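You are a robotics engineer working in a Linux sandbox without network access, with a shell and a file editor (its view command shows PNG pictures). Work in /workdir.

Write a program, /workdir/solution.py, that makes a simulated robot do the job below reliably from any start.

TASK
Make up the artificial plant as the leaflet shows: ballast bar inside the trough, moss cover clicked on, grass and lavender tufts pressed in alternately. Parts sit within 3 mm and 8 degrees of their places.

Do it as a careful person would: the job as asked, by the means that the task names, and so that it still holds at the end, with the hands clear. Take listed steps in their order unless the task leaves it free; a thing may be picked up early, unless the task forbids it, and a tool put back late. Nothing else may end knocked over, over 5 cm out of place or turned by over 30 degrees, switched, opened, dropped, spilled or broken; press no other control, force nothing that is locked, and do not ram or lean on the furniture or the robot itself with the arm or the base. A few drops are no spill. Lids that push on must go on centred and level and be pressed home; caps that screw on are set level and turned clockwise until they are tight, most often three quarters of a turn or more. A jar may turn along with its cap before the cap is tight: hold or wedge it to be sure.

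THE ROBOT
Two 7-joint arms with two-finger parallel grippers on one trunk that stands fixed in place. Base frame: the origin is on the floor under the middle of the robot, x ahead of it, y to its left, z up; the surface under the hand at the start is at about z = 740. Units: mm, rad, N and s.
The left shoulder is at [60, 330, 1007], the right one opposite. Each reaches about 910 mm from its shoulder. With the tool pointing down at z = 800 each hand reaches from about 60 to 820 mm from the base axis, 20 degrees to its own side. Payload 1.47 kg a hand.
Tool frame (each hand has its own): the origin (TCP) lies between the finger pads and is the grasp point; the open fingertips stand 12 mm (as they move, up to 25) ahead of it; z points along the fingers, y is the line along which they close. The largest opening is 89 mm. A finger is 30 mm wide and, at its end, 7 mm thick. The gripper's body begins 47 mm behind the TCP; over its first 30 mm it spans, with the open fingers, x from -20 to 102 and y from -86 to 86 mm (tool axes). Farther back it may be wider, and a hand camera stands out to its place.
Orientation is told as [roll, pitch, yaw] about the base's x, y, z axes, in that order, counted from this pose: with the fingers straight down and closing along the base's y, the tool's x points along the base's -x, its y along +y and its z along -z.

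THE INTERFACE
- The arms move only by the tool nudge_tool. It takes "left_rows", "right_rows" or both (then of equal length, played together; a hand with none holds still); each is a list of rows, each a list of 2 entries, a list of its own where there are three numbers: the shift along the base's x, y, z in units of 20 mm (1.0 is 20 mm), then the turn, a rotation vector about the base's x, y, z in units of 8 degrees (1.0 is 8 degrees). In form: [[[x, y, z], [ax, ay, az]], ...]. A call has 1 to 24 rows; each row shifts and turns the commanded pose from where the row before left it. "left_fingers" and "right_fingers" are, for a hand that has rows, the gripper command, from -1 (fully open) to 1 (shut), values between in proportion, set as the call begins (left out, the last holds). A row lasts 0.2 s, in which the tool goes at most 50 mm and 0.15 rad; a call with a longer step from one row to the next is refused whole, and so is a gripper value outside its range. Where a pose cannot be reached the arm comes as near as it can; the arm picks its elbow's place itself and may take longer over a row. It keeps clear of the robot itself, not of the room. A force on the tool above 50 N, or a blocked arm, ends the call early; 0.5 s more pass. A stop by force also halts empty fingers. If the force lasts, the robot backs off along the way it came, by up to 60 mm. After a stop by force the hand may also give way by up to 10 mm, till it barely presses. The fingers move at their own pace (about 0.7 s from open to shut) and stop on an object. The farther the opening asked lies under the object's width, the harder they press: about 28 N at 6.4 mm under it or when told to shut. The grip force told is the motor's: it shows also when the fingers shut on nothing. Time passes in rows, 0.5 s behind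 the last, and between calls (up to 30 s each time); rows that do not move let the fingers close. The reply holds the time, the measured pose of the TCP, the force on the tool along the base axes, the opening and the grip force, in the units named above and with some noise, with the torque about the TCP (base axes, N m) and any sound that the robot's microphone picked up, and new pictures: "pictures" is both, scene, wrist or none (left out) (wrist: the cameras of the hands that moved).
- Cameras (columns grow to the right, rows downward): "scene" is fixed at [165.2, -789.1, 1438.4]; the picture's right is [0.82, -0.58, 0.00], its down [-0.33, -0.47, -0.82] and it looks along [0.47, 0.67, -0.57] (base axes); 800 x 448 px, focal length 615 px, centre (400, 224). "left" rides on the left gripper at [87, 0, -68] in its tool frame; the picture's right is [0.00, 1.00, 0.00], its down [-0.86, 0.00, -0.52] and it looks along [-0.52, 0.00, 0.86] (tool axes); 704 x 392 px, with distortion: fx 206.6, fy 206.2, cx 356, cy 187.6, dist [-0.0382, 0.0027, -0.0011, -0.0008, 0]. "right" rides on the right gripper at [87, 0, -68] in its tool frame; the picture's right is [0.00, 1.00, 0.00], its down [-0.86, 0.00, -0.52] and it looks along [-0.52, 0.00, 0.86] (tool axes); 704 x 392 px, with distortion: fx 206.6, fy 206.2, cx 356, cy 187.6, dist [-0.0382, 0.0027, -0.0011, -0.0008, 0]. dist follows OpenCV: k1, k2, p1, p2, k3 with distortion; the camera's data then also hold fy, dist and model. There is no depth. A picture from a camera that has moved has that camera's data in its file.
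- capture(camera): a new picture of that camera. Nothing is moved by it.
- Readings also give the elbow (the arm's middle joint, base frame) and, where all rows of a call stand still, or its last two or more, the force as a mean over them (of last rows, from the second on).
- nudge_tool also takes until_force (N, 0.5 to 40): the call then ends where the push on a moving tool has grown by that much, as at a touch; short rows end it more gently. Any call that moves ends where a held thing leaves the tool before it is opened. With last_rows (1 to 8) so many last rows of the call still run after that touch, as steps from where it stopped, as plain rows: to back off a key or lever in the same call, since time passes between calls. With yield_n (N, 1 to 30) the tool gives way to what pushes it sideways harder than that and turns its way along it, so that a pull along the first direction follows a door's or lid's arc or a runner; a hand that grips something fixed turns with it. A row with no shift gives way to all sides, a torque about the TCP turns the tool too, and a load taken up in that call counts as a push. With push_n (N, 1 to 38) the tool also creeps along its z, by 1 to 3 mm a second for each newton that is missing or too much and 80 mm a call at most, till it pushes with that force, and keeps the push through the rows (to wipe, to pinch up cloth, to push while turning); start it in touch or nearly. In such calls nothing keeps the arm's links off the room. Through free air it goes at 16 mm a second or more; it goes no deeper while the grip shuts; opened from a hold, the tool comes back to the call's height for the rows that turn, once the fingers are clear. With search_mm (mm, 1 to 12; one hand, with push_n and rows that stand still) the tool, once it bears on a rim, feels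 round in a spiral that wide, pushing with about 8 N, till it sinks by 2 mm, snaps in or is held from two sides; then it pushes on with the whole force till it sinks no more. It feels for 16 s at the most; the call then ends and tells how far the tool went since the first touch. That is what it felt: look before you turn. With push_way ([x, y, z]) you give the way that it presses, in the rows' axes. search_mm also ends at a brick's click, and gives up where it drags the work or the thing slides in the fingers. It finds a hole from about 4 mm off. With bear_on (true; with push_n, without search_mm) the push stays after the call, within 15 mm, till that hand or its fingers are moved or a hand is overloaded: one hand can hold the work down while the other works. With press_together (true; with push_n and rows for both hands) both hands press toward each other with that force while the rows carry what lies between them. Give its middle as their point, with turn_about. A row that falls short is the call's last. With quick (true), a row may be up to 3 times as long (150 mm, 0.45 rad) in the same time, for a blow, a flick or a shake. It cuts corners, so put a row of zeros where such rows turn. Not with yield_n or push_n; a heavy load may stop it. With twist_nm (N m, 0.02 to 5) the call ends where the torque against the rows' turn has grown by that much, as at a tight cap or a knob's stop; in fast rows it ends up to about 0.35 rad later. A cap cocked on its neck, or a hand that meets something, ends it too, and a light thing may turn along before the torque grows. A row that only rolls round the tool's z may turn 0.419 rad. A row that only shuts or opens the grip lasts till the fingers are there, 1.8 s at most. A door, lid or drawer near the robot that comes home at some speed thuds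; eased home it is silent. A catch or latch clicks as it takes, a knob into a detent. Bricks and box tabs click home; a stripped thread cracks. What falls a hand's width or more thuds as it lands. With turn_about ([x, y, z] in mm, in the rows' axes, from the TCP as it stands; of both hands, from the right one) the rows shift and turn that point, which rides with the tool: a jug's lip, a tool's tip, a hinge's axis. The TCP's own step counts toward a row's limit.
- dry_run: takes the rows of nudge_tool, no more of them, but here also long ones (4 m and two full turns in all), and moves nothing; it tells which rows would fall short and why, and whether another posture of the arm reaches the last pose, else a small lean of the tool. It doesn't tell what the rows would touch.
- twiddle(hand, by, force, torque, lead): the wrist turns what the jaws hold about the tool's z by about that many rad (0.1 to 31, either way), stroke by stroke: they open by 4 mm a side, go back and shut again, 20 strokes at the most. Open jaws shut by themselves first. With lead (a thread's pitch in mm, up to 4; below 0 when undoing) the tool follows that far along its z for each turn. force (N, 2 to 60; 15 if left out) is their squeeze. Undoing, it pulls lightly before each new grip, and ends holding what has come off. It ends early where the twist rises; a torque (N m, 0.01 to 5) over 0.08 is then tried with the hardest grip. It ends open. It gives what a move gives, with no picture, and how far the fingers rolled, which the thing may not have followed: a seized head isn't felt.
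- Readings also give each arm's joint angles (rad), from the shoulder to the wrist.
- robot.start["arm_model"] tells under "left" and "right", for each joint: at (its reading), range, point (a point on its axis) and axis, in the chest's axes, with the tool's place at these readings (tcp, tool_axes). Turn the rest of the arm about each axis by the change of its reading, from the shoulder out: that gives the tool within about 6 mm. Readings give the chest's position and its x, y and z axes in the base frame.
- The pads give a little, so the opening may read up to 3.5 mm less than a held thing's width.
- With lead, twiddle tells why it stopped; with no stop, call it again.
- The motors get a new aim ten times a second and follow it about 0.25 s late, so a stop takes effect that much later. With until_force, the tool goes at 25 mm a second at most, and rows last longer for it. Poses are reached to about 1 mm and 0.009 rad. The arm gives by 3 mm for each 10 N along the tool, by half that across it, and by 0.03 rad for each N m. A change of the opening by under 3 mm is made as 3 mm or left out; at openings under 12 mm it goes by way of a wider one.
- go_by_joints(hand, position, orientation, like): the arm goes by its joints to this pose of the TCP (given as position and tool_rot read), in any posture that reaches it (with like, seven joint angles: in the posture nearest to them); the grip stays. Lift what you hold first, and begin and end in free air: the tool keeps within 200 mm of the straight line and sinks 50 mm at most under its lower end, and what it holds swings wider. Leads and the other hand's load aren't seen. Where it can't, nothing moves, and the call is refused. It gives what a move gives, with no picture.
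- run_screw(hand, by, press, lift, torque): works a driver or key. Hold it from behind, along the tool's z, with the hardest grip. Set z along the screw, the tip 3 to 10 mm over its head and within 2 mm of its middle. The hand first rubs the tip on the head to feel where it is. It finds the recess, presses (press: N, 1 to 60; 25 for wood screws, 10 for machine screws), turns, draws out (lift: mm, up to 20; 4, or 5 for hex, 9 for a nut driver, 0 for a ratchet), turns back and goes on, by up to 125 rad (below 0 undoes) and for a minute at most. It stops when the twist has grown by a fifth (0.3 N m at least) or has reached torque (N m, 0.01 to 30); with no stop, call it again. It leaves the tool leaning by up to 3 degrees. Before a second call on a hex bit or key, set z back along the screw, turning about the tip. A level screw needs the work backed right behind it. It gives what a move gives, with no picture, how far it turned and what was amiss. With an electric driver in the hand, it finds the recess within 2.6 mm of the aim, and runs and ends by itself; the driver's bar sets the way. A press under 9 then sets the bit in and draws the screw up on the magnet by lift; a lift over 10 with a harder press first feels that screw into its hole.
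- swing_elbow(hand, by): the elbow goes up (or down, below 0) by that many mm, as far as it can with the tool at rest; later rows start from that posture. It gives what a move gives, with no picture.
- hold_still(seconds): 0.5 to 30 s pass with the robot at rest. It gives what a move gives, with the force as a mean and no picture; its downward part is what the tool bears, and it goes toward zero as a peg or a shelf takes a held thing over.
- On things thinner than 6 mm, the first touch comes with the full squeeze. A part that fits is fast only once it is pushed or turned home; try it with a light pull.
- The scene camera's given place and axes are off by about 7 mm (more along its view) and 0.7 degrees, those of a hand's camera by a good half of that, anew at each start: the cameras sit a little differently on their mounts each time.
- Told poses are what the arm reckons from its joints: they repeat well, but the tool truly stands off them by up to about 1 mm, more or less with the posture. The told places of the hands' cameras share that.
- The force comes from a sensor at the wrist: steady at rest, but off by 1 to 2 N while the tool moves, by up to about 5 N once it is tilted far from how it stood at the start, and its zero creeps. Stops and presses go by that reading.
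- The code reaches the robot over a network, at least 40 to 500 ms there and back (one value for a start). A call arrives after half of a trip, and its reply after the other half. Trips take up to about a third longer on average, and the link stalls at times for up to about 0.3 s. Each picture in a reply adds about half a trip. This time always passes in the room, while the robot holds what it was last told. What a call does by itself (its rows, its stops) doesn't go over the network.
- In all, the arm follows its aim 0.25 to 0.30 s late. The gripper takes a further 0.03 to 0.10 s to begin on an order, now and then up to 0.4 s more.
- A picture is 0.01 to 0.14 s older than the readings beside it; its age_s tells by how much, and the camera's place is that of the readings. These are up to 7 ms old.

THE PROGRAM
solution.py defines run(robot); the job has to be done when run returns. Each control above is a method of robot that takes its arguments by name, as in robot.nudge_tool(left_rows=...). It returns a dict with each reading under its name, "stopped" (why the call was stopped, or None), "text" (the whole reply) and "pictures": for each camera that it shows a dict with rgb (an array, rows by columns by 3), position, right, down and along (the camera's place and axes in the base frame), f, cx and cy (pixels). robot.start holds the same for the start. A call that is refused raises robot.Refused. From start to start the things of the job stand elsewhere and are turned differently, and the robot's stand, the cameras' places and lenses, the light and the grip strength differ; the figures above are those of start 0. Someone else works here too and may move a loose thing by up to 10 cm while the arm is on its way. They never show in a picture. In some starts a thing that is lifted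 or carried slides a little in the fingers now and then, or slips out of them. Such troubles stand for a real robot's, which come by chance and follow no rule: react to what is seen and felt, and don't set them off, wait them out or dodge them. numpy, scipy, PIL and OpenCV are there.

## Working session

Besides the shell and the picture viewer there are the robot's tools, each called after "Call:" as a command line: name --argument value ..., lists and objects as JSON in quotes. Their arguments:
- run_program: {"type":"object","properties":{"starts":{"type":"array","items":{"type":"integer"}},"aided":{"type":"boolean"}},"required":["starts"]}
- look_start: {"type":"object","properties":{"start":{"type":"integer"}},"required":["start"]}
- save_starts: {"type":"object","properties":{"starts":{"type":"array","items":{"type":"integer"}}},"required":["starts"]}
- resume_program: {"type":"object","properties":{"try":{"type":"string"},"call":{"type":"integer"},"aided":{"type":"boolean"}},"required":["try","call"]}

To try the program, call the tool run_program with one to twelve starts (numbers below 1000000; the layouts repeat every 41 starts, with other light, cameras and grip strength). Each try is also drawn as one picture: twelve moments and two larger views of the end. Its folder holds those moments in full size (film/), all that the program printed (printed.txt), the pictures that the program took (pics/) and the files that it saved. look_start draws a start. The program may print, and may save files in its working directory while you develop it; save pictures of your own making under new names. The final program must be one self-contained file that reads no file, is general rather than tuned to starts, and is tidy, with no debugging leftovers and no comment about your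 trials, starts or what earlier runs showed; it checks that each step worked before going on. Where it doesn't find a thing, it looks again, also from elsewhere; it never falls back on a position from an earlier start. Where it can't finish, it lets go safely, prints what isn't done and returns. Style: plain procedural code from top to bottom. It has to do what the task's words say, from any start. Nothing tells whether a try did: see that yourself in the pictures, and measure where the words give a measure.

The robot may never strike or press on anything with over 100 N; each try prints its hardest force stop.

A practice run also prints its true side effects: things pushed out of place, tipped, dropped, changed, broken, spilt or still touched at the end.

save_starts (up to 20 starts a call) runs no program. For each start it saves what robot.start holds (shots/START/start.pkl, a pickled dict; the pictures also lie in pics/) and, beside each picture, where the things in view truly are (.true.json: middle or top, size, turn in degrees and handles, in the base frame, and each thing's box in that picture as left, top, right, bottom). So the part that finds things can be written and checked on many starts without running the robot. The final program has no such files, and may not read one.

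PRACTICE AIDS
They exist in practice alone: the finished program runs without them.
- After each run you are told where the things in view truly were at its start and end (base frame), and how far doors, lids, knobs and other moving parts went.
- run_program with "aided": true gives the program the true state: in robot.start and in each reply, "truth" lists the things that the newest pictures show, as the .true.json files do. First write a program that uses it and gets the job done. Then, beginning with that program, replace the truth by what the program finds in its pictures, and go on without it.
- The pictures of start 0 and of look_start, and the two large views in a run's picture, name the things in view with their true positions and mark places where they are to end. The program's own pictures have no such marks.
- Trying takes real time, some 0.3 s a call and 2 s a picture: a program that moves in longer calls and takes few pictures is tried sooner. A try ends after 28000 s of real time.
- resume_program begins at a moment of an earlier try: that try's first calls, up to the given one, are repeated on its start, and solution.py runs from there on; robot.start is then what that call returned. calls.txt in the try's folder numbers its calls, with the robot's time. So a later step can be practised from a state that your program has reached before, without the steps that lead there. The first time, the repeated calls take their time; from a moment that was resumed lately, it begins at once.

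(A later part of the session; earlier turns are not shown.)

```bash
cd /workdir; cat src/a_head.py src/b_arm.py src/c_see.py
```

```text
"""Makes up the artificial plant: ballast bar into the trough, moss cover clicked on, then
four grass tufts and three lavender tufts pressed into alternate sockets.

A lying tuft is taken up by its collar with one hand and passed to the other, which holds it
by the head and presses it in from above. Lengths are in mm and angles in rad, in the base frame.
"""
import itertools

import cv2
import numpy as np
from scipy import ndimage
from scipy.optimize import least_squares
from scipy.spatial.distance import cdist
from scipy.spatial.transform import Rotation

HANDS = ("left", "right")
SIDE = {"left": 1.0, "right": -1.0}
OTHER = {"left": "right", "right": "left"}
DEG = np.pi / 180
UP = np.array([0.0, 0.0, 1.0])
DOWN_POSE = np.diag([-1.0, 1.0, -1.0])
ELBOW_UP = np.array([0.0, 0.1, 0.0, 1.9, 0.0, 1.1, 0.0])
TABLE = 740.0
OPEN = 88.8

state = {}


class Setback(Exception):
    """A step did not work out; the hands are freed, the table is looked over and it is tried again."""


# ---------------------------------------------------------------- geometry

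def unit(v):
    v = np.asarray(v, float)
    return v / np.linalg.norm(v, axis=-1, keepdims=True)


def turn(vector):
    return cv2.Rodrigues(np.asarray(vector, float))[0]


def turn_of(matrix):
    return Rotation.from_matrix(matrix).as_rotvec()


def level(angle):
    return np.array([np.cos(angle), np.sin(angle), 0.0])


def bearing(v):
    return np.arctan2(v[1], v[0])


def wrap(angle, period=2 * np.pi):
    return (angle + period / 2) % period - period / 2


def at_height(point, z):
    return np.array([point[0], point[1], z], float)


def frame(z, x):
    """Axes with the given z, and with x as near as possible to the given x."""
    z = unit(z)
    x = unit(x - z * np.dot(x, z))
    return np.column_stack([x, np.cross(z, x), z])


def swing(a, b):
    """Rotation vector of the shortest turn from direction a to direction b."""
    axis = np.cross(a, b)
    size = np.linalg.norm(axis)
    return axis * np.arctan2(size, np.dot(a, b)) / size if size > 1e-9 else np.zeros(3)


def hand_down(heading, pitch=0.0, roll=0.0):
    """Fingers down, camera towards the heading; pitch swings the fingertips towards the camera."""
    return frame(-UP, level(heading)) @ turn([0, pitch, 0]) @ turn([roll, 0, 0])


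# ---------------------------------------------------------------- the arms

def shoulder(hand):
    return state["chest"] + state["arms"][hand]["point"][1]


def forward(hand, joints):
    """Tool position, tool axes, and each joint's point and axis at these joint angles."""
    model = state["arms"][hand]
    spin, shift, points, axes = np.eye(3), state["chest"], [], []
    for point, axis, angle in zip(model["point"], model["axis"], joints - model["at"]):
        points.append(spin @ point + shift)
        axes.append(spin @ axis)
        spin = spin @ turn(axis * angle)
        shift = points[-1] - spin @ point
    return spin @ model["tcp"] + shift, spin @ model["tool_axes"].T, np.array(points), np.array(axes)


def inverse(hand, position, axes, seed=None):
    """Joint angles (the last one not wrapped) for a pose, or None where it is out of reach."""
    limits = state["arms"][hand]["range"][:6]
    joints = ELBOW_UP.copy() if seed is None else np.array(seed, float)
    for count in range(30):
        tcp, now, points, spins = forward(hand, joints)
        error = np.r_[(position - tcp) / 300, turn_of(axes @ now.T)]
        if np.linalg.norm(error) < 0.003 and (seed is not None or count > 5):
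            return joints
        jacobian = np.vstack([np.cross(spins, tcp - points).T / 300, spins.T])
        back = jacobian.T @ np.linalg.inv(jacobian @ jacobian.T + 0.001 * np.eye(6))
        step = back @ error
        if seed is None and count < 12:
            step -= 0.5 * joints[2] * (np.eye(7) - back @ jacobian)[:, 2]
        joints += step / max(1.0, np.abs(step).max() / 0.5)
        joints[:6] = np.clip(joints[:6], limits[:, 0], limits[:, 1])
    return None


def stretch(hand, position, axes):
    """About how far the wrist is from the shoulder at this pose; the arm is straight at 644."""
    reach = position - 247 * axes[:, 2] - shoulder(hand)
    along = reach @ axes[:, 2]
    return np.hypot(along, np.sqrt(reach @ reach - along ** 2) - 76)


def reachable(hand, position, axes, limit=634):
    if not 300 < stretch(hand, position, axes) < limit:
        return False
    joints = inverse(hand, position, axes)
    return joints is not None and abs(wrap(joints[6])) < 2.88


def pose(hand):
    reading = state["reading"]
    tilt = Rotation.from_euler("xyz", reading[hand + "_tool_rot"]).as_matrix()
    return np.array(reading[hand + "_position"], float), tilt @ DOWN_POSE


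def gap(hand):
    return state["reading"][hand + "_finger_gap"]


def take_in(reply):
    state["reading"] = reply
    state["heard"] += [line for line in reply["text"].splitlines() if line.startswith("heard")]
    return reply


def holds(hand):
    held = state["held"][hand]
    return bool(held) and gap(hand) > 0.42 * held["width"] and "left the tool" not in (state["reading"]["stopped"] or "")


def check_hold(hand):
    held = state["held"][hand]
    if held and not holds(hand):
        state["held"][hand] = None
        raise Setback(f"the {held['kind']} slipped out of the {hand} hand")


def play(hand, poses, opening=None, rest=0, **options):
    """Runs the hand through the poses, one a row. Tells whether it got through them all."""
    position, axes = state["aim"][hand]
    rows = []
    for next_position, next_axes in poses:
        rows.append([((next_position - position) / 20).tolist(),
                     (turn_of(next_axes @ axes.T) / (8 * DEG)).tolist()])
        position, axes = next_position, next_axes
    rows += [[[0, 0, 0], [0, 0, 0]]] * rest
    if opening is not None:
        options[hand + "_fingers"] = float(np.clip(1 - 2 * opening / OPEN, -1, 1))
    for first in range(0, len(rows), 24):
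        reply = take_in(state["robot"].nudge_tool(**{hand + "_rows": rows[first:first + 24]}, **options))
        if reply["stopped"]:
            state["aim"][hand] = pose(hand)
            if "force" not in reply["stopped"]: note("stopped", reply["stopped"][:75], gap(hand), pose(hand)[0])  # DEBUG
            check_hold(hand)
            return False
    state["aim"][hand] = position, axes
    return True


def line(start, end, step, whole_turns=0):
    """Evenly spaced poses on the straight way between two poses."""
    (p0, r0), (p1, r1) = start, end
    lean = swing(r0[:, 2], r1[:, 2])
    twist = turn_of((turn(lean) @ r0).T @ r1)[2] + 2 * np.pi * whole_turns
    angle = np.hypot(np.linalg.norm(lean), twist)
    count = int(np.ceil(max(np.linalg.norm(p1 - p0) / step, angle / 0.14) - 1e-6))
    return [(p0 + (p1 - p0) * t, turn(lean * t) @ r0 @ turn([0, 0, twist * t]))
            for t in np.arange(1, count + 1) / count]


def route(hand, start, end, step=45):
    """The straight way between two poses, with the wrist turning the way round that its last joint allows."""
    poses = line(start, end, step) or [end]
    if np.linalg.norm(turn_of(end[1] @ start[1].T)) > 0.5:
        joints = np.array(state["reading"][hand + "_joint angles"], float)
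        for on_the_way in [start] + poses:
            found = inverse(hand, *on_the_way, seed=joints)
            joints = joints if found is None else found
        if abs(joints[6]) > np.pi:
            _, now, _, spins = forward(hand, joints)
            poses = line(start, end, step, -np.sign(joints[6] * (spins[6] @ now[:, 2])))
    return poses


def move(hand, position, axes=None, step=45, **options):
    start = state["aim"][hand]
    end = np.array(position, float), start[1] if axes is None else axes
    return play(hand, route(hand, start, end, step), **options)


def nudge(hand, shift, step=45, **options):
    return move(hand, state["aim"][hand][0] + shift, step=step, **options)


def set_fingers(hand, opening):
    play(hand, [], opening=opening, rest=5)
    return gap(hand)


def arrived(hand):
    """Tells whether the hand is where it was sent; if it is not, later moves start where it is."""
    (position, axes), (aim, aim_axes) = pose(hand), state["aim"][hand]
    if np.linalg.norm(position - aim) < 3.5 and np.linalg.norm(turn_of(axes @ aim_axes.T)) < 0.035:
        return True
    state["aim"][hand] = position, axes
    return False


def by_joints(hand, position, axes):
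    """Goes to a pose in free air with the elbow up, whatever posture the arm is in."""
    joints = inverse(hand, position, axes)
    if joints is None:
        return False
    joints[6] = wrap(joints[6])
    angles = Rotation.from_matrix(axes @ DOWN_POSE).as_euler("xyz")
    try:
        take_in(state["robot"].go_by_joints(hand=hand, position=position.tolist(),
                                            orientation=angles.tolist(), like=joints.tolist()))
    except state["robot"].Refused:
        return False
    state["aim"][hand] = position, axes
    return arrived(hand)


def overhead(hand, position, axes, height):
    """The point over a position at that height, drawn in towards the shoulder as reach demands."""
    point = at_height(position, max(height, position[2]))
    inward = unit(at_height(shoulder(hand) - point, 0))
    while stretch(hand, point, axes) > 636:
        point = point + 3 * inward
    return point

# ---------------------------------------------------------------- pictures

# A colour is (log red/green, log blue/green, log green), each counted from the table's own.
# It belongs to a class where every row (three weights and an offset) comes out above zero.
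COLOURS = {
    "table": [(25, 0, 0, 2), (-25, 0, 0, 2), (0, 18, 0, 2), (0, -18, 0, 2)],
    "trough": [(7, 7, 0, -0.95), (0, 20, 0, 0), (-12, 12, -2.4, 0.4), (0, -12, 0, 4.8)],
    "bar": [(10, 0, 0, -1), (0, 20, 0, 1.4), (12, -12, 2.4, -0.2)],
    "cover": [(20, 0, 0, -0.8), (-25, 0, 0, 6.3), (3, -5, 0, -1)],
    "margin": [(10, 0, 0, -1), (0, 20, 0, 1.4), (0, 0, 5, 0.5)],
    "rack": [(7, 0, 0, -1.5), (0, -15, 0, 0.3)],
    "green": [(-20, 0, 0, 1.5), (0, -7, 0, -1)],
    "blade": [(-20, 0, 0, 1.5), (0, -4, 0, -2.2)],
    "bloom": [(10, 0, 0, -1.5), (0, 8, 0, -2.6)],
}
MIXTURES = {"planter": ("trough", "cover", "green", "bloom"), "filled": ("trough", "bar")}
OWN_FINGERS = np.array([(0, 392), (110, 290), (205, 222), (250, 207), (304, 207), (296, 310), (416, 310),
                        (408, 207), (462, 207), (507, 222), (602, 290), (704, 392)])


def study(hand, picture):
    """Turns a hand camera's picture into a view: its place, its lens and its colours."""
    light = np.log(cv2.GaussianBlur(picture["rgb"].astype(np.float32), (0, 0), 0.7) + 6)
    view = {"hand": hand, "eye": np.array(picture["position"], float),
            "axes": np.array([picture["right"], picture["down"], picture["along"]], float).T,
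            "lens": (picture["f"], picture["fy"], picture["cx"], picture["cy"], *picture["dist"]),
            "tint": np.dstack([light[..., 0] - light[..., 1], light[..., 2] - light[..., 1], light[..., 1]]),
            "hidden": cv2.fillPoly(np.zeros(light.shape[:2], np.uint8), [OWN_FINGERS], 1), "classes": {}}
    if hand not in state["table"]:
        rows, columns, seen = pixels(view, ground(np.array([550.0, 0.0]), (200, 450), TABLE, 10))
        state["table"][hand] = np.median(view["tint"][rows[seen], columns[seen]], axis=0)
    view["tint"] -= state["table"][hand]
    return view


def snapshot(hand):
    play(hand, [], rest=1)
    return study(hand, state["robot"].capture(camera=hand)["pictures"][hand])


def look(hand, past_load=True):
    """A view in which the leaflet's pictures, and unless told otherwise what the hand holds, count as hidden."""
    view = snapshot(hand)
    if "leaflet" in state["things"]:
        blot(view, body(state["things"]["leaflet"]))
    if past_load and state["held"][hand]:
        blot(view, body(absolute(state["held"][hand], *pose(hand))), 5)
    return view


def camera(view, extra=0):
    """The camera's place and axes, corrected for how it really sits on its mount."""
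    mount = state["mount"][view["hand"]] + extra
    return view["eye"] + view["axes"] @ mount[:3], view["axes"] @ turn(mount[3:])


def project(view, points, extra=0):
    eye, axes = camera(view, extra)
    fx, fy, cx, cy, k1, k2, p1, p2, k3 = view["lens"]
    local = (points - eye) @ axes
    depth = np.maximum(local[..., 2], 1.0)
    x, y = local[..., 0] / depth, local[..., 1] / depth
    r = np.minimum(x * x + y * y, 6)
    scale = 1 + r * (k1 + r * (k2 + r * k3))
    return np.stack([cx + fx * (x * scale + 2 * p1 * x * y + p2 * (r + 2 * x * x)),
                     cy + fy * (y * scale + 2 * p2 * x * y + p1 * (r + 2 * y * y))], axis=-1)


def pixels(view, points, extra=0):
    """Row and column of each point, and whether the view shows that place."""
    height, width = view["hidden"].shape
    spot = np.rint(project(view, points, extra)).astype(int)
    rows, columns = spot[..., 1].clip(0, height - 1), spot[..., 0].clip(0, width - 1)
    return rows, columns, (rows == spot[..., 1]) & (columns == spot[..., 0]) & (view["hidden"][rows, columns] == 0)


def sample(image, spots):
    return ndimage.map_coordinates(image, [spots[..., 1], spots[..., 0]], order=1, mode="nearest")


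def likeness(view, colour):
    """From -1 to 1 for each pixel: how well it fits a class of colour."""
    if colour in MIXTURES:
        return np.max([likeness(view, part) for part in MIXTURES[colour]], axis=0)
    if colour not in view["classes"]:
        tests = np.array(COLOURS[colour], np.float32)
        view["classes"][colour] = (view["tint"] @ tests[:, :3].T + tests[:, 3]).min(axis=2).clip(-1, 1)
    return view["classes"][colour]


def blot(view, points, margin=2):
    """Marks what these points cover in the view as hidden."""
    eye, axes = camera(view)
    points = points[unit(points - eye) @ axes[:, 2] > 0.4]
    if len(points):
        hull = cv2.convexHull(np.rint(project(view, points)).astype(np.int32))
        cv2.fillConvexPoly(view["hidden"], hull, 1)
        cv2.polylines(view["hidden"], [hull], True, 1, 2 * margin + 1)


def ground(middle, half, z, step):
    x, y = (middle[k] + np.arange(-half[k], half[k] + step / 2, step) for k in (0, 1))
    return np.stack(np.broadcast_arrays(x[:, None], y[None, :], float(z)), axis=-1)


def evidence(views, colour, points):
    """How well each point fits a class of colour, as a mean over the views that show it."""
    total, count = np.zeros((2, *points.shape[:-1]))
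    for view in views:
        rows, columns, seen = pixels(view, points)
        total += likeness(view, colour)[rows, columns] * seen
        count += seen
    return total / np.maximum(count, 1)


# ---------------------------------------------------------------- finding the box-shaped things

# A thing has a kind, an origin and axes whose x runs along it. The origin of a box is the middle
# of its top, that of a tuft the tip of its peg. The planter is the trough with its cover on; the
# margin is the white strip at the foot of the leaflet.
SIZE = {"trough": (292, 58, 50), "bar": (200, 30, 28), "cover": (292, 58, 9.5), "planter": (292, 58, 59.5),
        "rack": (210, 96, 17), "margin": (420, 24, 5), "leaflet": (440, 305, 40)}
TOP = {"trough": 790.0, "bar": 768.0, "cover": 757.0, "planter": 799.5, "rack": 757.0, "margin": 745.0}
WORK_MIDDLE, WORK_HALF = np.array([580.0, 0.0]), (380, 720)


def on(thing, local):
    return thing["origin"] + np.asarray(local, float) @ thing["axes"].T


def within(thing, points):
    return (points - thing["origin"]) @ thing["axes"]


def shifted(thing, change):
    """The thing after a shift and a turn along and about its own axes."""
    return dict(thing, origin=on(thing, change[:3]), axes=thing["axes"] @ turn(change[3:]))


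def lattice(spans, spacing):
    ticks = [np.linspace(low, high, 2 + int((high - low) / spacing)) for low, high in spans]
    return np.stack(np.meshgrid(*ticks), axis=-1).reshape(-1, 3)


def body(thing):
    """Points all over a thing, a tuft's leaves included."""
    if thing["kind"] in KINDS:
        return on(thing, [(s, r * np.cos(a), r * np.sin(a)) for a in np.arange(8) * np.pi / 4
                          for s, r in ((0, 4), (12, 8), (32, 9), (55, 22), (80, 23), (92, 12))])
    length, width, depth = SIZE[thing["kind"]]
    return on(thing, lattice([(-length / 2, length / 2), (-width / 2, width / 2), (-depth, 0)], 30))


def apart(a, b):
    """How far the ends of one place of a box are from those of another, either way round."""
    ends = [(-SIZE[a["kind"]][0] / 2, 0, 0), (SIZE[a["kind"]][0] / 2, 0, 0)]
    return min(np.linalg.norm((on(a, ends) - on(b, order))[:, :2], axis=1).max() for order in (ends, ends[::-1]))


def spot_boxes(kind, views, middle, half, z):
    """The best few matches for a rectangle of this kind's size and colour at a height."""
    step, (length, width, _) = 4, SIZE[kind]
    points = ground(middle, half, z, step)
    plan = evidence(views, "filled" if kind == "trough" else kind, points).astype(np.float32)
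    offsets = ground((0, 0), [step * (length // 2 // step + 8)] * 2, 0, step)
    turns, matches, found = [frame(UP, level(heading)) for heading in np.arange(0, 180, 3) * DEG], [], []
    for axes in turns:
        beyond = (np.abs(offsets @ axes)[..., :2] - (length / 2, width / 2)).max(axis=2)
        inside, around = np.clip(0.5 - beyond / step, 0, 1), (beyond > 6) & (beyond < 22)
        matches.append(cv2.filter2D(plan, -1, np.float32(inside / inside.sum() - around / around.sum()),
                                    borderType=cv2.BORDER_CONSTANT))
    matches = np.array(matches)
    while len(found) < 3 and matches.max() > 0.8:
        k, i, j = np.unravel_index(matches.argmax(), matches.shape)
        found.append({"kind": kind, "origin": points[i, j], "axes": turns[k]})
        matches[:, np.linalg.norm(points - points[i, j], axis=2) < length / 2] = 0
    return found


def box_outline(thing, eye):
    """Points on the edges that bound the box as seen from the eye, and the way outward from each."""
    half = np.array(SIZE[thing["kind"]]) / 2
    middle = np.array([0, 0, -half[2]])
    sight = within(thing, eye) - middle
    points, outward = [], []
    for along, a, b in ((0, 1, 2), (1, 2, 0), (2, 0, 1)):
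        for side_a, side_b in ((-1, -1), (-1, 1), (1, -1), (1, 1)):
            if (side_a * sight[a] > half[a]) != (side_b * sight[b] > half[b]):
                run = np.arange(3 - half[along], half[along] - 2, 5 if along == 0 else 1.5)
                edge = np.zeros((len(run), 3))
                edge[:, along], edge[:, a], edge[:, b] = run, side_a * half[a], side_b * half[b]
                normal = unit(np.cross(np.eye(3)[along], edge[0] - sight))
                points.append(edge + middle)
                outward.append(np.tile(normal * np.sign(normal @ edge[0]), (len(run), 1)))
    return np.vstack(points), np.vstack(outward)


def fit_outline(thing, views, outline, colour, leeway, blurs=(4, 2, 1, 0.7), slack=0):
    """Moves a thing till its outline lies on the border of its colour in all the views.

    leeway tells how far it may be off along and about its own axes, slack how far the camera may
    be off sideways. The result carries the share of its outline that was found, as "fit".
    """
    leeway = np.r_[leeway, slack, slack, 0, 0, 0, 0]
    free, change = leeway > 0, np.zeros(12)
    for blur in blurs:
        now, edges, shown, found = shifted(thing, change[:6]), [], 0, 0
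        for view in views:
            eye = camera(view)[0]
            local, outward = outline(now, eye)
            pixel = np.linalg.norm(on(now, local) - eye, axis=1)[:, None] / view["lens"][0]
            reach = outward * pixel * (1.5 + blur)
            inner, outer = (pixels(view, on(now, local + side * reach), change[6:]) for side in (-1, 1))
            image, seen = likeness(view, colour), inner[2] & outer[2]
            clear = seen & (image[inner[:2]] > 0) & (image[outer[:2]] < 0)
            shown, found = shown + seen.sum(), found + clear.sum()
            edges.append((view, cv2.GaussianBlur(image, (0, 0), blur), local[clear if blur < 2 else seen]))

        def misfit(values):
            change[free] = values * leeway[free]
            moved = shifted(thing, change[:6])
            return np.concatenate([sample(image, project(view, on(moved, local), change[6:]))
                                   for view, image, local in edges] + [0.5 * values])

        misfit(least_squares(misfit, change[free] / leeway[free], loss="soft_l1", f_scale=0.4, max_nfev=25).x)
    return dict(shifted(thing, change[:6]), fit=found / max(shown, 40))


def find_box(kind, views, middle=WORK_MIDDLE, half=WORK_HALF):
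    """Finds a box lying flat in a patch of the table, and keeps its ends the way round they were."""
    before = state["things"].get(kind)
    for rough in spot_boxes(kind, views, middle, half, TOP[kind]):
        if before and rough["axes"][:, 0] @ before["axes"][:, 0] < 0:
            rough["axes"] = rough["axes"] @ turn(np.pi * UP)
        box = fit_outline(rough, views, box_outline, kind, (10, 10, 0, 0, 0, 0.1))
        note("box", show(box), box["fit"])  # DEBUG
        if box["fit"] > 0.52:
            return box
    return None


def find_leaflet(views):
    """The leaflet as a slab that leans back from the line on which it stands, or None."""
    strips = spot_boxes("margin", views, np.array([820.0, 0.0]), (200, 560), TOP["margin"])
    if not strips:
        return None
    strip = strips[0]
    back = strip["axes"][:, 1] * np.sign(strip["axes"][0, 1])
    middle = at_height(strip["origin"] - 14 * back, TABLE) + 148 * (0.89 * UP + 0.45 * back)
    return {"kind": "leaflet", "origin": middle, "axes": frame(0.45 * UP - 0.89 * back, strip["axes"][:, 0])}
```

```bash
cd /workdir; cat src/d_rings.py src/e_tufts.py src/f_room.py src/g_survey.py
```

```text
# ---------------------------------------------------------------- sockets and camera mounts

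SOCKETS = np.array([(39.0 * k, 0.0, 0.0) for k in range(-3, 4)])
MOUNT_LEEWAY = np.array([5, 5, 5, 0.01, 0.01, 0.01])


def find_rings(view, cover):
    """The numbers of the open sockets that the view shows, and the pixel of each one's pale ring."""
    step = 0.5
    patch, core = ground((0, 0), (24, 24), 0, step), ground((0, 0), (11, 11), 0, step)
    radius, sector = np.linalg.norm(core, axis=2), np.arctan2(core[..., 1], core[..., 0]) // (np.pi / 3)
    ring, moss = (radius > 5) & (radius < 8), (radius > 8) & (radius <= 11)
    numbers, spots = [], []
    for number, socket in enumerate(SOCKETS):
        light = np.exp(sample(view["tint"][..., 2], project(view, on(cover, socket + patch))))
        match = cv2.matchTemplate(light, np.float32(ring / ring.sum() - moss / moss.sum()), cv2.TM_CCORR)
        i, j = np.add(np.unravel_index(match[1:-1, 1:-1].argmax(), np.subtract(match.shape, 2)), 1)
        window = light[i:i + len(core), j:j + len(core)]
        contrast = min(window[ring & (sector == k)].mean() / window[moss & (sector == k)].mean() for k in range(-3, 3))
        if contrast < 1.12 or match[i, j] < match.max():
            continue
        fine = [(b - a) / (4 * top - 2 * a - 2 * b) for a, top, b in (match[i - 1:i + 2, j], match[i, j - 1:j + 2])]
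        middle = socket + patch[i + len(core) // 2, j + len(core) // 2] + step * np.r_[fine, 0]
        if pixels(view, on(cover, middle + core))[2].all():
            numbers.append(number)
            spots.append(project(view, on(cover, middle)))
    return numbers, np.reshape(spots, (-1, 2))


def fit_rings(cover, views, leeway, with_mount=False):
    """Moves the cover, and if asked the camera on its mount, till the rings are where they are seen.

    The result carries the numbers of the "rings", their mean "error" in pixels and the change of "mount".
    """
    sightings = [(view, *find_rings(view, cover)) for view in views]
    count = sum(len(numbers) for _, numbers, _ in sightings)
    scale = np.r_[leeway, MOUNT_LEEWAY * with_mount]

    def misfit(values):
        moved = shifted(cover, (values * scale)[:6])
        return np.concatenate([(project(view, on(moved, SOCKETS[numbers]), (values * scale)[6:]) - spots).ravel()
                               for view, numbers, spots in sightings] + [0.5 * values])

    best = least_squares(misfit, np.zeros(12), loss="soft_l1")
    error = np.sqrt(np.sum(best.fun[:2 * count] ** 2) / max(count, 1))
    rings = [number for _, numbers, _ in sightings for number in numbers]
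    return dict(shifted(cover, (best.x * scale)[:6]), rings=rings, error=error, mount=(best.x * scale)[6:])

# ---------------------------------------------------------------- finding the tufts

KINDS = ("grass", "lavender")
PROFILE = ([0, 3, 11.9, 12, 34.5, 62, 70, 80, 90], [1.5, 3.5, 3.5, 7, 7, 16, 16, 13, 4])
LYING_SLOPE, SEATED = 10.6 * DEG, 12.5
COLLAR = [(3, 0), (8, 0)] + [(s, t) for s in (15, 20, 25, 30) for t in (-4, 0, 4)]
STEMS = [(s, t * (s - 18) / 4.5) for s in (37, 43, 49, 55) for t in (-1, 0, 1)]
HEAD = [(s, t) for s in (67, 73, 79) for t in (-9, -3, 3, 9)]
BESIDE = [(s, side * t) for side in (-1, 1) for s, t in ((-6, 2), (2, 8), (7, 8), (15, 11), (20, 11), (25, 11), (30, 11),
                                                       (40, 17), (52, 24), (66, 26), (80, 26), (97, 7))]


def tuft_at(kind, tip, direction):
    return {"kind": kind, "origin": np.array(tip, float),
            "axes": np.roll(frame(direction, np.cross(UP, direction) + (1e-6, 0, 0)), 1, axis=1)}


def along(tuft, distance):
    return tuft["origin"] + np.multiply.outer(distance, tuft["axes"][:, 0])


def slope(tuft):
    return np.arcsin(tuft["axes"][2, 0])


def planted(numbers=None, planter=None):
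    """The tufts that stand in the planter's sockets."""
    numbers = state["planted"] if numbers is None else numbers
    return [tuft_at(KINDS[number % 2], on(planter or state["things"]["planter"], SOCKETS[number] - SEATED * UP), UP)
            for number in numbers]


def tuft_scores(views, tips, directions):
    """For each guess at a tuft's place, how well the views bear it out as grass and as lavender."""
    s, t = np.array(COLLAR + STEMS + HEAD + BESIDE).T
    collar, stems, head, beside = np.split(np.arange(len(s)), np.cumsum([len(COLLAR), len(STEMS), len(HEAD)]))
    total, weight = np.zeros((2, len(tips))), np.full(len(tips), 0.25)
    for view in views:
        sight = tips + 45 * directions - camera(view)[0]
        across = np.cross(directions, unit(sight))
        broadside = np.linalg.norm(across, axis=1)
        rows, columns, seen = pixels(view, tips[:, None] + s[:, None] * directions[:, None]
                                     + t[:, None] * (across / broadside[:, None])[:, None])
        seen &= likeness(view, "trough")[rows, columns] < 0.5
        green, blade, bloom = (likeness(view, name)[rows, columns] * seen for name in ("green", "blade", "bloom"))
        plant = np.maximum(green, bloom)
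        smooth = np.minimum(green, -blade)
        stalk = smooth[:, collar].mean(axis=1) * broadside + plant[:, collar].mean(axis=1) * (1 - broadside)
        spill = (plant[:, beside] + seen[:, beside]).mean(axis=1) * broadside
        grass = (green + blade)[:, np.r_[stems, head]].mean(axis=1)
        lavender = plant[:, stems].mean(axis=1) + np.maximum(bloom, 0.3 * green - 0.7 * seen)[:, head].mean(axis=1)
        match = (0.35 + 0.65 * broadside) * (stalk + np.array([grass, lavender])) - 0.7 * spill
        nearness = (300 / np.linalg.norm(sight, axis=1)).clip(0, 2) ** 2
        total += nearness * match / 3
        weight += nearness * (0.2 + 0.8 * seen.mean(axis=1))
    return total / weight


def resting_odds(tips, directions):
    """A small bonus for lying on the table, a malus for hanging in the air or being sunk in it."""
    s, radius = np.array([2.0, 13, 66]), np.array([2.0, 7, 16])
    points = tips[:, None] + s[:, None] * directions[:, None]
    heights = points[..., 2] - TABLE - radius * np.sqrt(1 - directions[:, 2:] ** 2)
    rise = np.maximum(heights[:, :2].min(axis=1), heights[:, 2])
    propped = np.zeros(len(tips), bool)
    for box in state["things"].values():
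        propped |= (np.abs(within(box, points)[..., :2]) < np.array(SIZE[box["kind"]][:2]) / 2 + 20).all(axis=2).any(axis=1)
    askew = np.minimum(np.abs(directions[:, 2] - 0.1) - 0.45, 0.97 - directions[:, 2]).clip(0, 0.2)
    return 0.03 * np.minimum(heights.min(axis=1) + 1, 0) - np.minimum(0.02 * np.abs(rise), np.where(propped, 0.04, 1)) - askew


def best_tuft(views, heads):
    """The best match for a tuft whose head is at one of these places, and its score."""
    dice = state["dice"]
    heads = heads[dice.integers(len(heads), size=2500)]
    slopes = dice.choice(np.array([10.6, 10.6, 10.6, -10, 28, 89]) * DEG, len(heads))
    headings = dice.uniform(0, 2 * np.pi, len(heads))
    directions = np.column_stack([np.cos(slopes) * np.cos(headings), np.cos(slopes) * np.sin(headings), np.sin(slopes)])
    middles = heads - 23 * directions
    for spread in (8, 6, 4.5, 3, 2, 1.5, 1, 0.7, 0.5):
        tips = middles - 45 * directions
        scores = tuft_scores(views, tips, directions) + resting_odds(tips, directions)
        order = np.argsort(-scores.max(axis=0))[:int(8 + 6 * spread)]
        best, kind = order[0], scores[:, order[0]].argmax()
        found = dict(tuft_at(KINDS[kind], tips[best], directions[best]), score=scores[kind, best])
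        parents = np.tile(order, 16)
        jitter = dice.normal(0, spread, (2, len(parents), 3)) * (np.arange(len(parents)) >= len(order))[:, None]
        middles = middles[parents] + jitter[0] * (0.7, 0.7, 0.4)
        directions = unit(directions[parents] + jitter[1] * (0.025, 0.025, 0.015))
    return found


def find_tufts(views, middle=WORK_MIDDLE, half=WORK_HALF, most=7):
    """All the tufts that the views show in a patch of the table, the clearest first."""
    views = [dict(view, hidden=view["hidden"].copy()) for view in views]
    for view in views:
        for thing in planted():
            blot(view, body(thing))
    places = np.vstack([ground(middle, half, z, 6).reshape(-1, 3) for z in (757, 770, 813)])
    foliage = np.maximum(evidence(views, "blade", places), evidence(views, "bloom", places))
    places, tufts = places[foliage > 0], []
    for _ in range(most + 3):
        places = places[np.maximum(evidence(views, "blade", places), evidence(views, "bloom", places)) > 0]
        if len(places) < 3 or len(tufts) == most:
            break
        tuft = best_tuft(views, places)
        if tuft["score"] < 0.1:
            break
        tufts.append(tuft)
        for view in views:
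            blot(view, body(tuft), 0)
    return tufts


def collar_outline(tuft, eye):
    """Points on the outline of a tuft's peg and collar as seen from the eye, and the way outward from each."""
    sight = within(tuft, eye) - (15, 0, 0)
    across, axis = unit(np.cross((1, 0, 0), sight)), np.array([1.0, 0, 0])
    beyond = unit(np.cross(sight, across))
    beyond *= -np.sign(beyond[0])
    s = np.r_[np.arange(4, 8.5, 1.0), np.arange(14, 31, 1.0)]
    points = [s[:, None] * axis + side * np.interp(s, *PROFILE)[:, None] * across for side in (-1, 1)]
    outward = [np.tile(side * across, (len(s), 1)) for side in (-1, 1)]
    fan = np.array([np.cos(a) * beyond + np.sin(a) * across for a in np.linspace(-1, 1, 7)])
    return np.vstack(points + [3.3 * axis + 3.3 * fan]), np.vstack(outward + [fan])


def search(score, leeway):
    """The shift and turn, within about the leeway, that scores best; score rates many of them at once."""
    tries = state["dice"].normal(0, 1, (800, 6)) * leeway
    for spread in (0.5, 0.3, 0.2, 0.1, 0.05, 0):
        best = tries[np.argsort(0.004 * np.sum((tries / (leeway + 1e-9)) ** 2, axis=1) - score(tries))[:25]]
        tries = np.vstack([best, np.repeat(best, 12, axis=0) + state["dice"].normal(0, spread, (300, 6)) * leeway])
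    return best[0]


def settle_tuft(tuft, views, leeway, pivot, whole):
    """Moves a tuft to where the views show its peg and collar, and if whole, its leaves as well.

    It turns about the point that lies the length of pivot from its tip.
    """
    outlines = [(view, *collar_outline(tuft, camera(view)[0])) for view in views]
    hinge = np.array([pivot, 0.0, 0.0])

    def moved(local, changes):
        return on(tuft, local + changes[:, None, :3] + np.cross(changes[:, None, 3:], local - hinge))

    def score(changes):
        total = np.zeros(len(changes))
        for view, local, outward in outlines:
            image = cv2.GaussianBlur(likeness(view, "green"), (0, 0), 1.2)
            for side in (-1, 1):
                rows, columns, seen = pixels(view, moved(local + 2 * side * outward, changes))
                total -= side * (image[rows, columns] * seen).mean(axis=1) / (2 * len(views))
        if whole:
            ends = moved(np.array([(0.0, 0, 0), (1, 0, 0)]), changes)
            total += 1.5 * tuft_scores(views, ends[:, 0], unit(ends[:, 1] - ends[:, 0]))[KINDS.index(tuft["kind"])]
        return total

    change = search(score, np.array(leeway, float))
    return dict(shifted(tuft, change + np.r_[hinge - turn(change[3:]) @ hinge, 0, 0, 0]), score=score(change[None])[0])


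def trace_peg(view, tuft):
    """Pixels on the middle line of a tuft's peg and collar, and the pixel of its tip (or None)."""
    green, axis = likeness(view, "green"), tuft["axes"][:, 0]
    across = unit(np.cross(axis, along(tuft, 15.0) - camera(view)[0]))
    steps, middle = np.arange(-52, 53) / 4, []
    for s in np.arange(3.0, 28, 2):
        points = along(tuft, s) + np.outer(steps, across)
        runs = ndimage.label(sample(green, project(view, points)) > 0)[0]
        run = runs == runs[len(runs) // 2 - 8:len(runs) // 2 + 9].max()
        if runs[run][0] and not (run[0] or run[-1]) and 4 < np.ptp(steps[run]) < 17:
            middle.append(project(view, points[run].mean(axis=0)))
    spots = project(view, along(tuft, 9 - np.arange(100) / 4))
    inside = sample(green, spots) > 0
    return np.reshape(middle, (-1, 2)), spots[inside.argmin()] if inside[0] and not inside.all() else None


def peg_misfit(view, tuft, trace, extra=0):
    """By how many pixels a trace lies off the tuft's middle line, and its end off the tuft's rounded tip."""
    middle, tip = trace
    ball, collar = project(view, along(tuft, np.array([3.5, 30])), extra)
    ahead = unit(ball - collar)
    radius = 3.2 * view["lens"][0] / np.linalg.norm(along(tuft, 3.5) - camera(view)[0])
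    return np.r_[(middle - ball) @ (-ahead[1], ahead[0]), [] if tip is None else [2 * ((tip - ball) @ ahead - radius)]]


def fit_peg(tuft, own, views):
    """Moves a held tuft to where its own hand's camera and the other hand's show its peg and collar.

    The other camera may be off a little. The result carries the number of views that "agree" with it.
    """
    scale, change = np.array([4, 3, 3, 0, 0.1, 0.1, 2, 2, 0, 0, 0, 0]), np.zeros(12)

    def misfits(values):
        moved = shifted(tuft, (values * scale)[:6])
        return [peg_misfit(view, moved, trace, 0 if view is own else (values * scale)[6:])
                for view, trace in zip([own] + views, traces)]

    for _ in range(3):
        traces = [trace_peg(view, shifted(tuft, (change * scale)[:6])) for view in [own] + views]
        change = least_squares(lambda values: np.concatenate(misfits(values) + [0.3 * values]), change,
                               loss="soft_l1", f_scale=0.4).x
    agree = sum(len(misfit) > 7 and np.median(np.abs(misfit)) < 0.6 for misfit in misfits(change)[1:])
    note("peg fit", [np.round(m, 1)[[0, len(m) // 2, -2, -1]] for m in misfits(change) if len(m) > 2], (change * scale)[6:8])  # DEBUG
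    return dict(shifted(tuft, (change * scale)[:6]), agree=agree)

# ---------------------------------------------------------------- keeping clear of things

CAMERA = np.array([87.0, 0.0, -68.0])
PALM = np.vstack([lattice(spans, 18) for spans in (
    [(-22, 22), (-52, 52), (-64, -47)], [(-38, 38), (-52, 52), (-190, -82)],
    [(72, 104), (-16, 16), (-98, -62)], [(-62, -38), (-20, 20), (-120, -80)])]
    + [lattice([(-45, 45), (-45, 45), (-300, -210)], 40)])
LOW = 772.0


def fingertips(opening):
    """How far the fingertips stand ahead of the tool's origin."""
    return np.interp(opening, (0, 14, 33, 45, 60, OPEN), (24.5, 25.3, 24.5, 23.4, 20.8, 12.4))


def hand_shape(opening):
    """Points all over the gripper, in its own axes."""
    tip, pad = fingertips(opening), opening / 2
    finger = np.vstack([lattice([(-15, 15), (pad, pad + 7), (tip - 7, tip)], 8),
                        lattice([(-15, 15), (pad, pad + 14), (tip - 40, tip - 9)], 11),
                        lattice([(-15, 15), (pad + 14, pad + 28), (tip - 54, tip - 44)], 16),
                        lattice([(-15, 15), (pad + 28, 60 + 0.3 * opening), (-50, -33)], 18)])
    return np.vstack([finger, finger * (1, -1, 1), PALM])


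def distance(thing, points):
    """How far each point is from a thing; below zero inside it."""
    local = within(thing, points)
    if thing["kind"] in KINDS:
        s = local[..., 0].clip(0, 90)
        beyond = np.stack([np.abs(local[..., 0] - 45) - 45,
                           np.linalg.norm(local[..., 1:], axis=-1) - np.interp(s, *PROFILE)], axis=-1)
    else:
        half = np.array(SIZE[thing["kind"]]) / 2
        beyond = np.abs(local + half[2] * UP) - half
    return np.linalg.norm(np.maximum(beyond, 0), axis=-1) + np.minimum(beyond.max(axis=-1), 0)


def others(*but):
    """Everything on the table but these."""
    things = [*state["things"].values(), *state["tufts"], *planted()]
    return [thing for thing in things if not any(thing is spared for spared in but)]


def clearance(points, things):
    """The least room between the points and the things; the leaflet is given a wider berth."""
    return min([distance(thing, points).min() - 8 * (thing["kind"] == "leaflet") for thing in things], default=100.0)


def room(position, axes, opening, things):
    return clearance(position + hand_shape(opening) @ axes.T, things)


def relative(thing, position, axes):
    return dict(thing, origin=(thing["origin"] - position) @ axes, axes=axes.T @ thing["axes"])


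def absolute(thing, position, axes):
    return dict(thing, origin=position + axes @ thing["origin"], axes=axes @ thing["axes"])


def hand_pose(held, place):
    """The pose of the hand that brings what it holds to a place."""
    axes = place["axes"] @ held["axes"].T
    return place["origin"] - axes @ held["origin"], axes


def bulk(hand):
    """Points all over the gripper and what it holds, in its own axes."""
    held = state["held"][hand]
    return np.vstack([hand_shape(gap(hand))] + ([body(held)] if held else []))


def top(thing):
    return body(thing)[:, 2].max()


def skyline():
    """The height of the highest thing on the table, the leaflet aside."""
    return max([top(thing) for thing in others() if thing["kind"] != "leaflet"] + [TOP["planter"]])


def flight_height(hand, axes, floor=None):
    """The height from which on the hand, turned like this, passes over the skyline or a lower floor."""
    return (floor or skyline()) + 14 - (bulk(hand) @ axes[2]).min()


def way_over(hand, position, axes, floor, step, farthest=np.inf):
    """Poses that lead up to clear the floor and across, to the pose or over it."""
    start = state["aim"][hand]
    first, last = ((overhead(hand, place, spin, flight_height(hand, spin, floor)), spin) for place, spin in (start, (position, axes)))
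    second, third = ((np.minimum(place, (farthest, np.inf, np.inf)), spin) for place, spin in (first, last))
    across = [(at_height(place, max(place[2], flight_height(hand, spin, floor))), spin)
              for place, spin in route(hand, second, third, step)]
    return line(start, first, step), line(first, second, step) + across + line(third, last, step)


def travel(hand, position, axes):
    """Goes up, across over everything and round the leaflet, and ends at the pose or over it.

    What the hand holds is carried slowly and no higher than need be, so that a fall does little harm.
    """
    points, sky = bulk(hand), skyline()
    step, floors = (20, [LOW, TOP["planter"]]) if state["held"][hand] else (38, [])
    for floor, farthest in [(floor, np.inf) for floor in floors + [sky]] + [(sky, 520)]:
        upward, across = way_over(hand, position, axes, floor, step, farthest)
        taller = [thing for thing in others() if top(thing) > floor + 4]
        if min(clearance(place + points @ spin.T, taller) for place, spin in across) > (24 if floor < sky else 6):
            break
    if not play(hand, upward + across):
        raise Setback(f"the {hand} hand was stopped on its way")
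    if not arrived(hand) and not by_joints(hand, *across[-1]):
        raise Setback(f"the {hand} hand does not get to where it should be")


def park(hand):
    spot = np.array([400.0, 480 * SIDE[hand], 1000.0])
    if np.linalg.norm(pose(hand)[0] - spot) > 10:
        travel(hand, spot, hand_down(0.0))


def outward(hand, point):
    return bearing(point - shoulder(hand))


def look_from(hand, position, axes, past_load=True):
    """A view from this pose, or from as near to it as is safe."""
    position = overhead(hand, position, axes, flight_height(hand, axes))
    leaflet = [state["things"][name] for name in state["things"] if name == "leaflet"]
    while clearance(position + bulk(hand) @ axes.T, leaflet) < 10:
        position = position + (-6, 0, 6)
    travel(hand, position, axes)
    return look(hand, past_load)

# ---------------------------------------------------------------- looking the table over

def sweep(attempt):
    """Views of the whole table from both hands; each attempt takes them from somewhere else."""
    side, views = (260, 150, 380)[attempt % 3], []
    for hand in HANDS:
        for x, pitch in ((400, 12), (590, 25)):
            travel(hand, np.array([x, side * SIDE[hand], 1030.0]), hand_down(0.0, pitch * DEG))
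            views.append(snapshot(hand))
            if state["held"][hand]:
                blot(views[-1], body(absolute(state["held"][hand], *pose(hand))), 5)
        park(hand)
    return views


def survey():
    """Finds everything that is on the table, afresh."""
    for _ in range(3):
        views = sweep(state["surveys"])
        state["surveys"] += 1
        things = {"leaflet": find_leaflet(views)}
        for view in views if things["leaflet"] else []:
            blot(view, body(things["leaflet"]))
        in_hand = [held["kind"] for held in state["held"].values() if held]
        lying = [kind for kind in state["parts"] if kind not in in_hand]
        for kind in ["rack"] + lying:
            things[kind] = find_box(kind, views)
        missing = [kind for kind in lying if not things[kind]]
        if missing:
            continue
        state["things"] = {kind: thing for kind, thing in things.items() if thing}
        if "planter" in things:
            take_stock(views)
        state["tufts"] = find_tufts(views, most=7 - len(state["planted"]) - sum(kind in KINDS for kind in in_hand))
        state["views"] = views
        note("survey", *[show(t) for t in others()])  # DEBUG
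        return
    raise Setback(f"the {missing[0]} is nowhere to be seen")


def take_stock(views):
    """Sets the planter by its rings, and strikes any socket whose ring shows off the planted ones."""
    planter = fit_rings(state["things"]["planter"], views, (10, 10, 0, 0, 0, 0.05))
    state["things"]["planter"] = planter


def measure(hand, kind):
    """Finds a box exactly, from above with its whole length in view."""
    box = state["things"][kind]
    length = SIZE[kind][0]
    for _ in range(3):
        heading = outward(hand, box["origin"])
        heading += wrap(bearing(box["axes"][:, 0]) - heading, np.pi)
        axes = hand_down(heading, 15 * DEG)
        view = look_from(hand, box["origin"] + length * (0.15 * level(heading) + 0.8 * UP) - axes @ CAMERA, axes)
        found = find_box(kind, [view], box["origin"], (300, 300))
        if found is None:
            break
        if kind in ("cover", "planter"):
            found = fit_rings(found, [view], (4, 4, 0, 0, 0, 0.03))
        moved, box = apart(found, box), found
        state["things"][kind] = box
        note("measure", hand, show(box), box["fit"], moved, box.get("rings"), box.get("error"))  # DEBUG
        if moved < 20:
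            return box
    raise Setback(f"the {kind} is not where it was")


def calibrate(hand, kind):
    """Finds how a hand's camera sits on its mount, from three views of the rings on the cover."""
    park(OTHER[hand])
    box = measure(hand, kind)
    views = []
    for angle in (-85, 0, 85):
        axes = hand_down(outward(hand, box["origin"]) + angle * DEG)
        views.append(look_from(hand, box["origin"] + 105 * UP - 40 * axes[:, 0], axes))
    for _ in range(2):
        box = fit_rings(box, views, (10, 10, 0, 0, 0, 0.05), with_mount=True)
        state["mount"][hand] = state["mount"][hand] + box["mount"]
    note("calibrate", hand, state["mount"][hand], len(box["rings"]), box["error"], show(box))  # DEBUG
    if len(box["rings"]) < 10 or box["error"] > 0.5:
        state["mount"][hand] = np.zeros(6)
        raise Setback(f"the {hand} camera's views of the {kind} do not agree")
    state["things"][kind] = box


def check_unmoved(views):
    """Makes sure that the boxes in these views still are where they were."""
    for kind, box in state["things"].items():
        if kind != "leaflet":
            length, width, _ = SIZE[kind]
            for end in (-1, 1):
                points = on(box, lattice([(0, length / 2 - 12), (12 - width / 2, width / 2 - 12), (0, 0)], 10) * (end, 1, 1))
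                bare = evidence(views, "table", points)
                if np.count_nonzero(bare) > 30 and np.mean(bare[bare != 0] > 0) > 0.4:
                    raise Setback(f"the {kind} has been moved")
```

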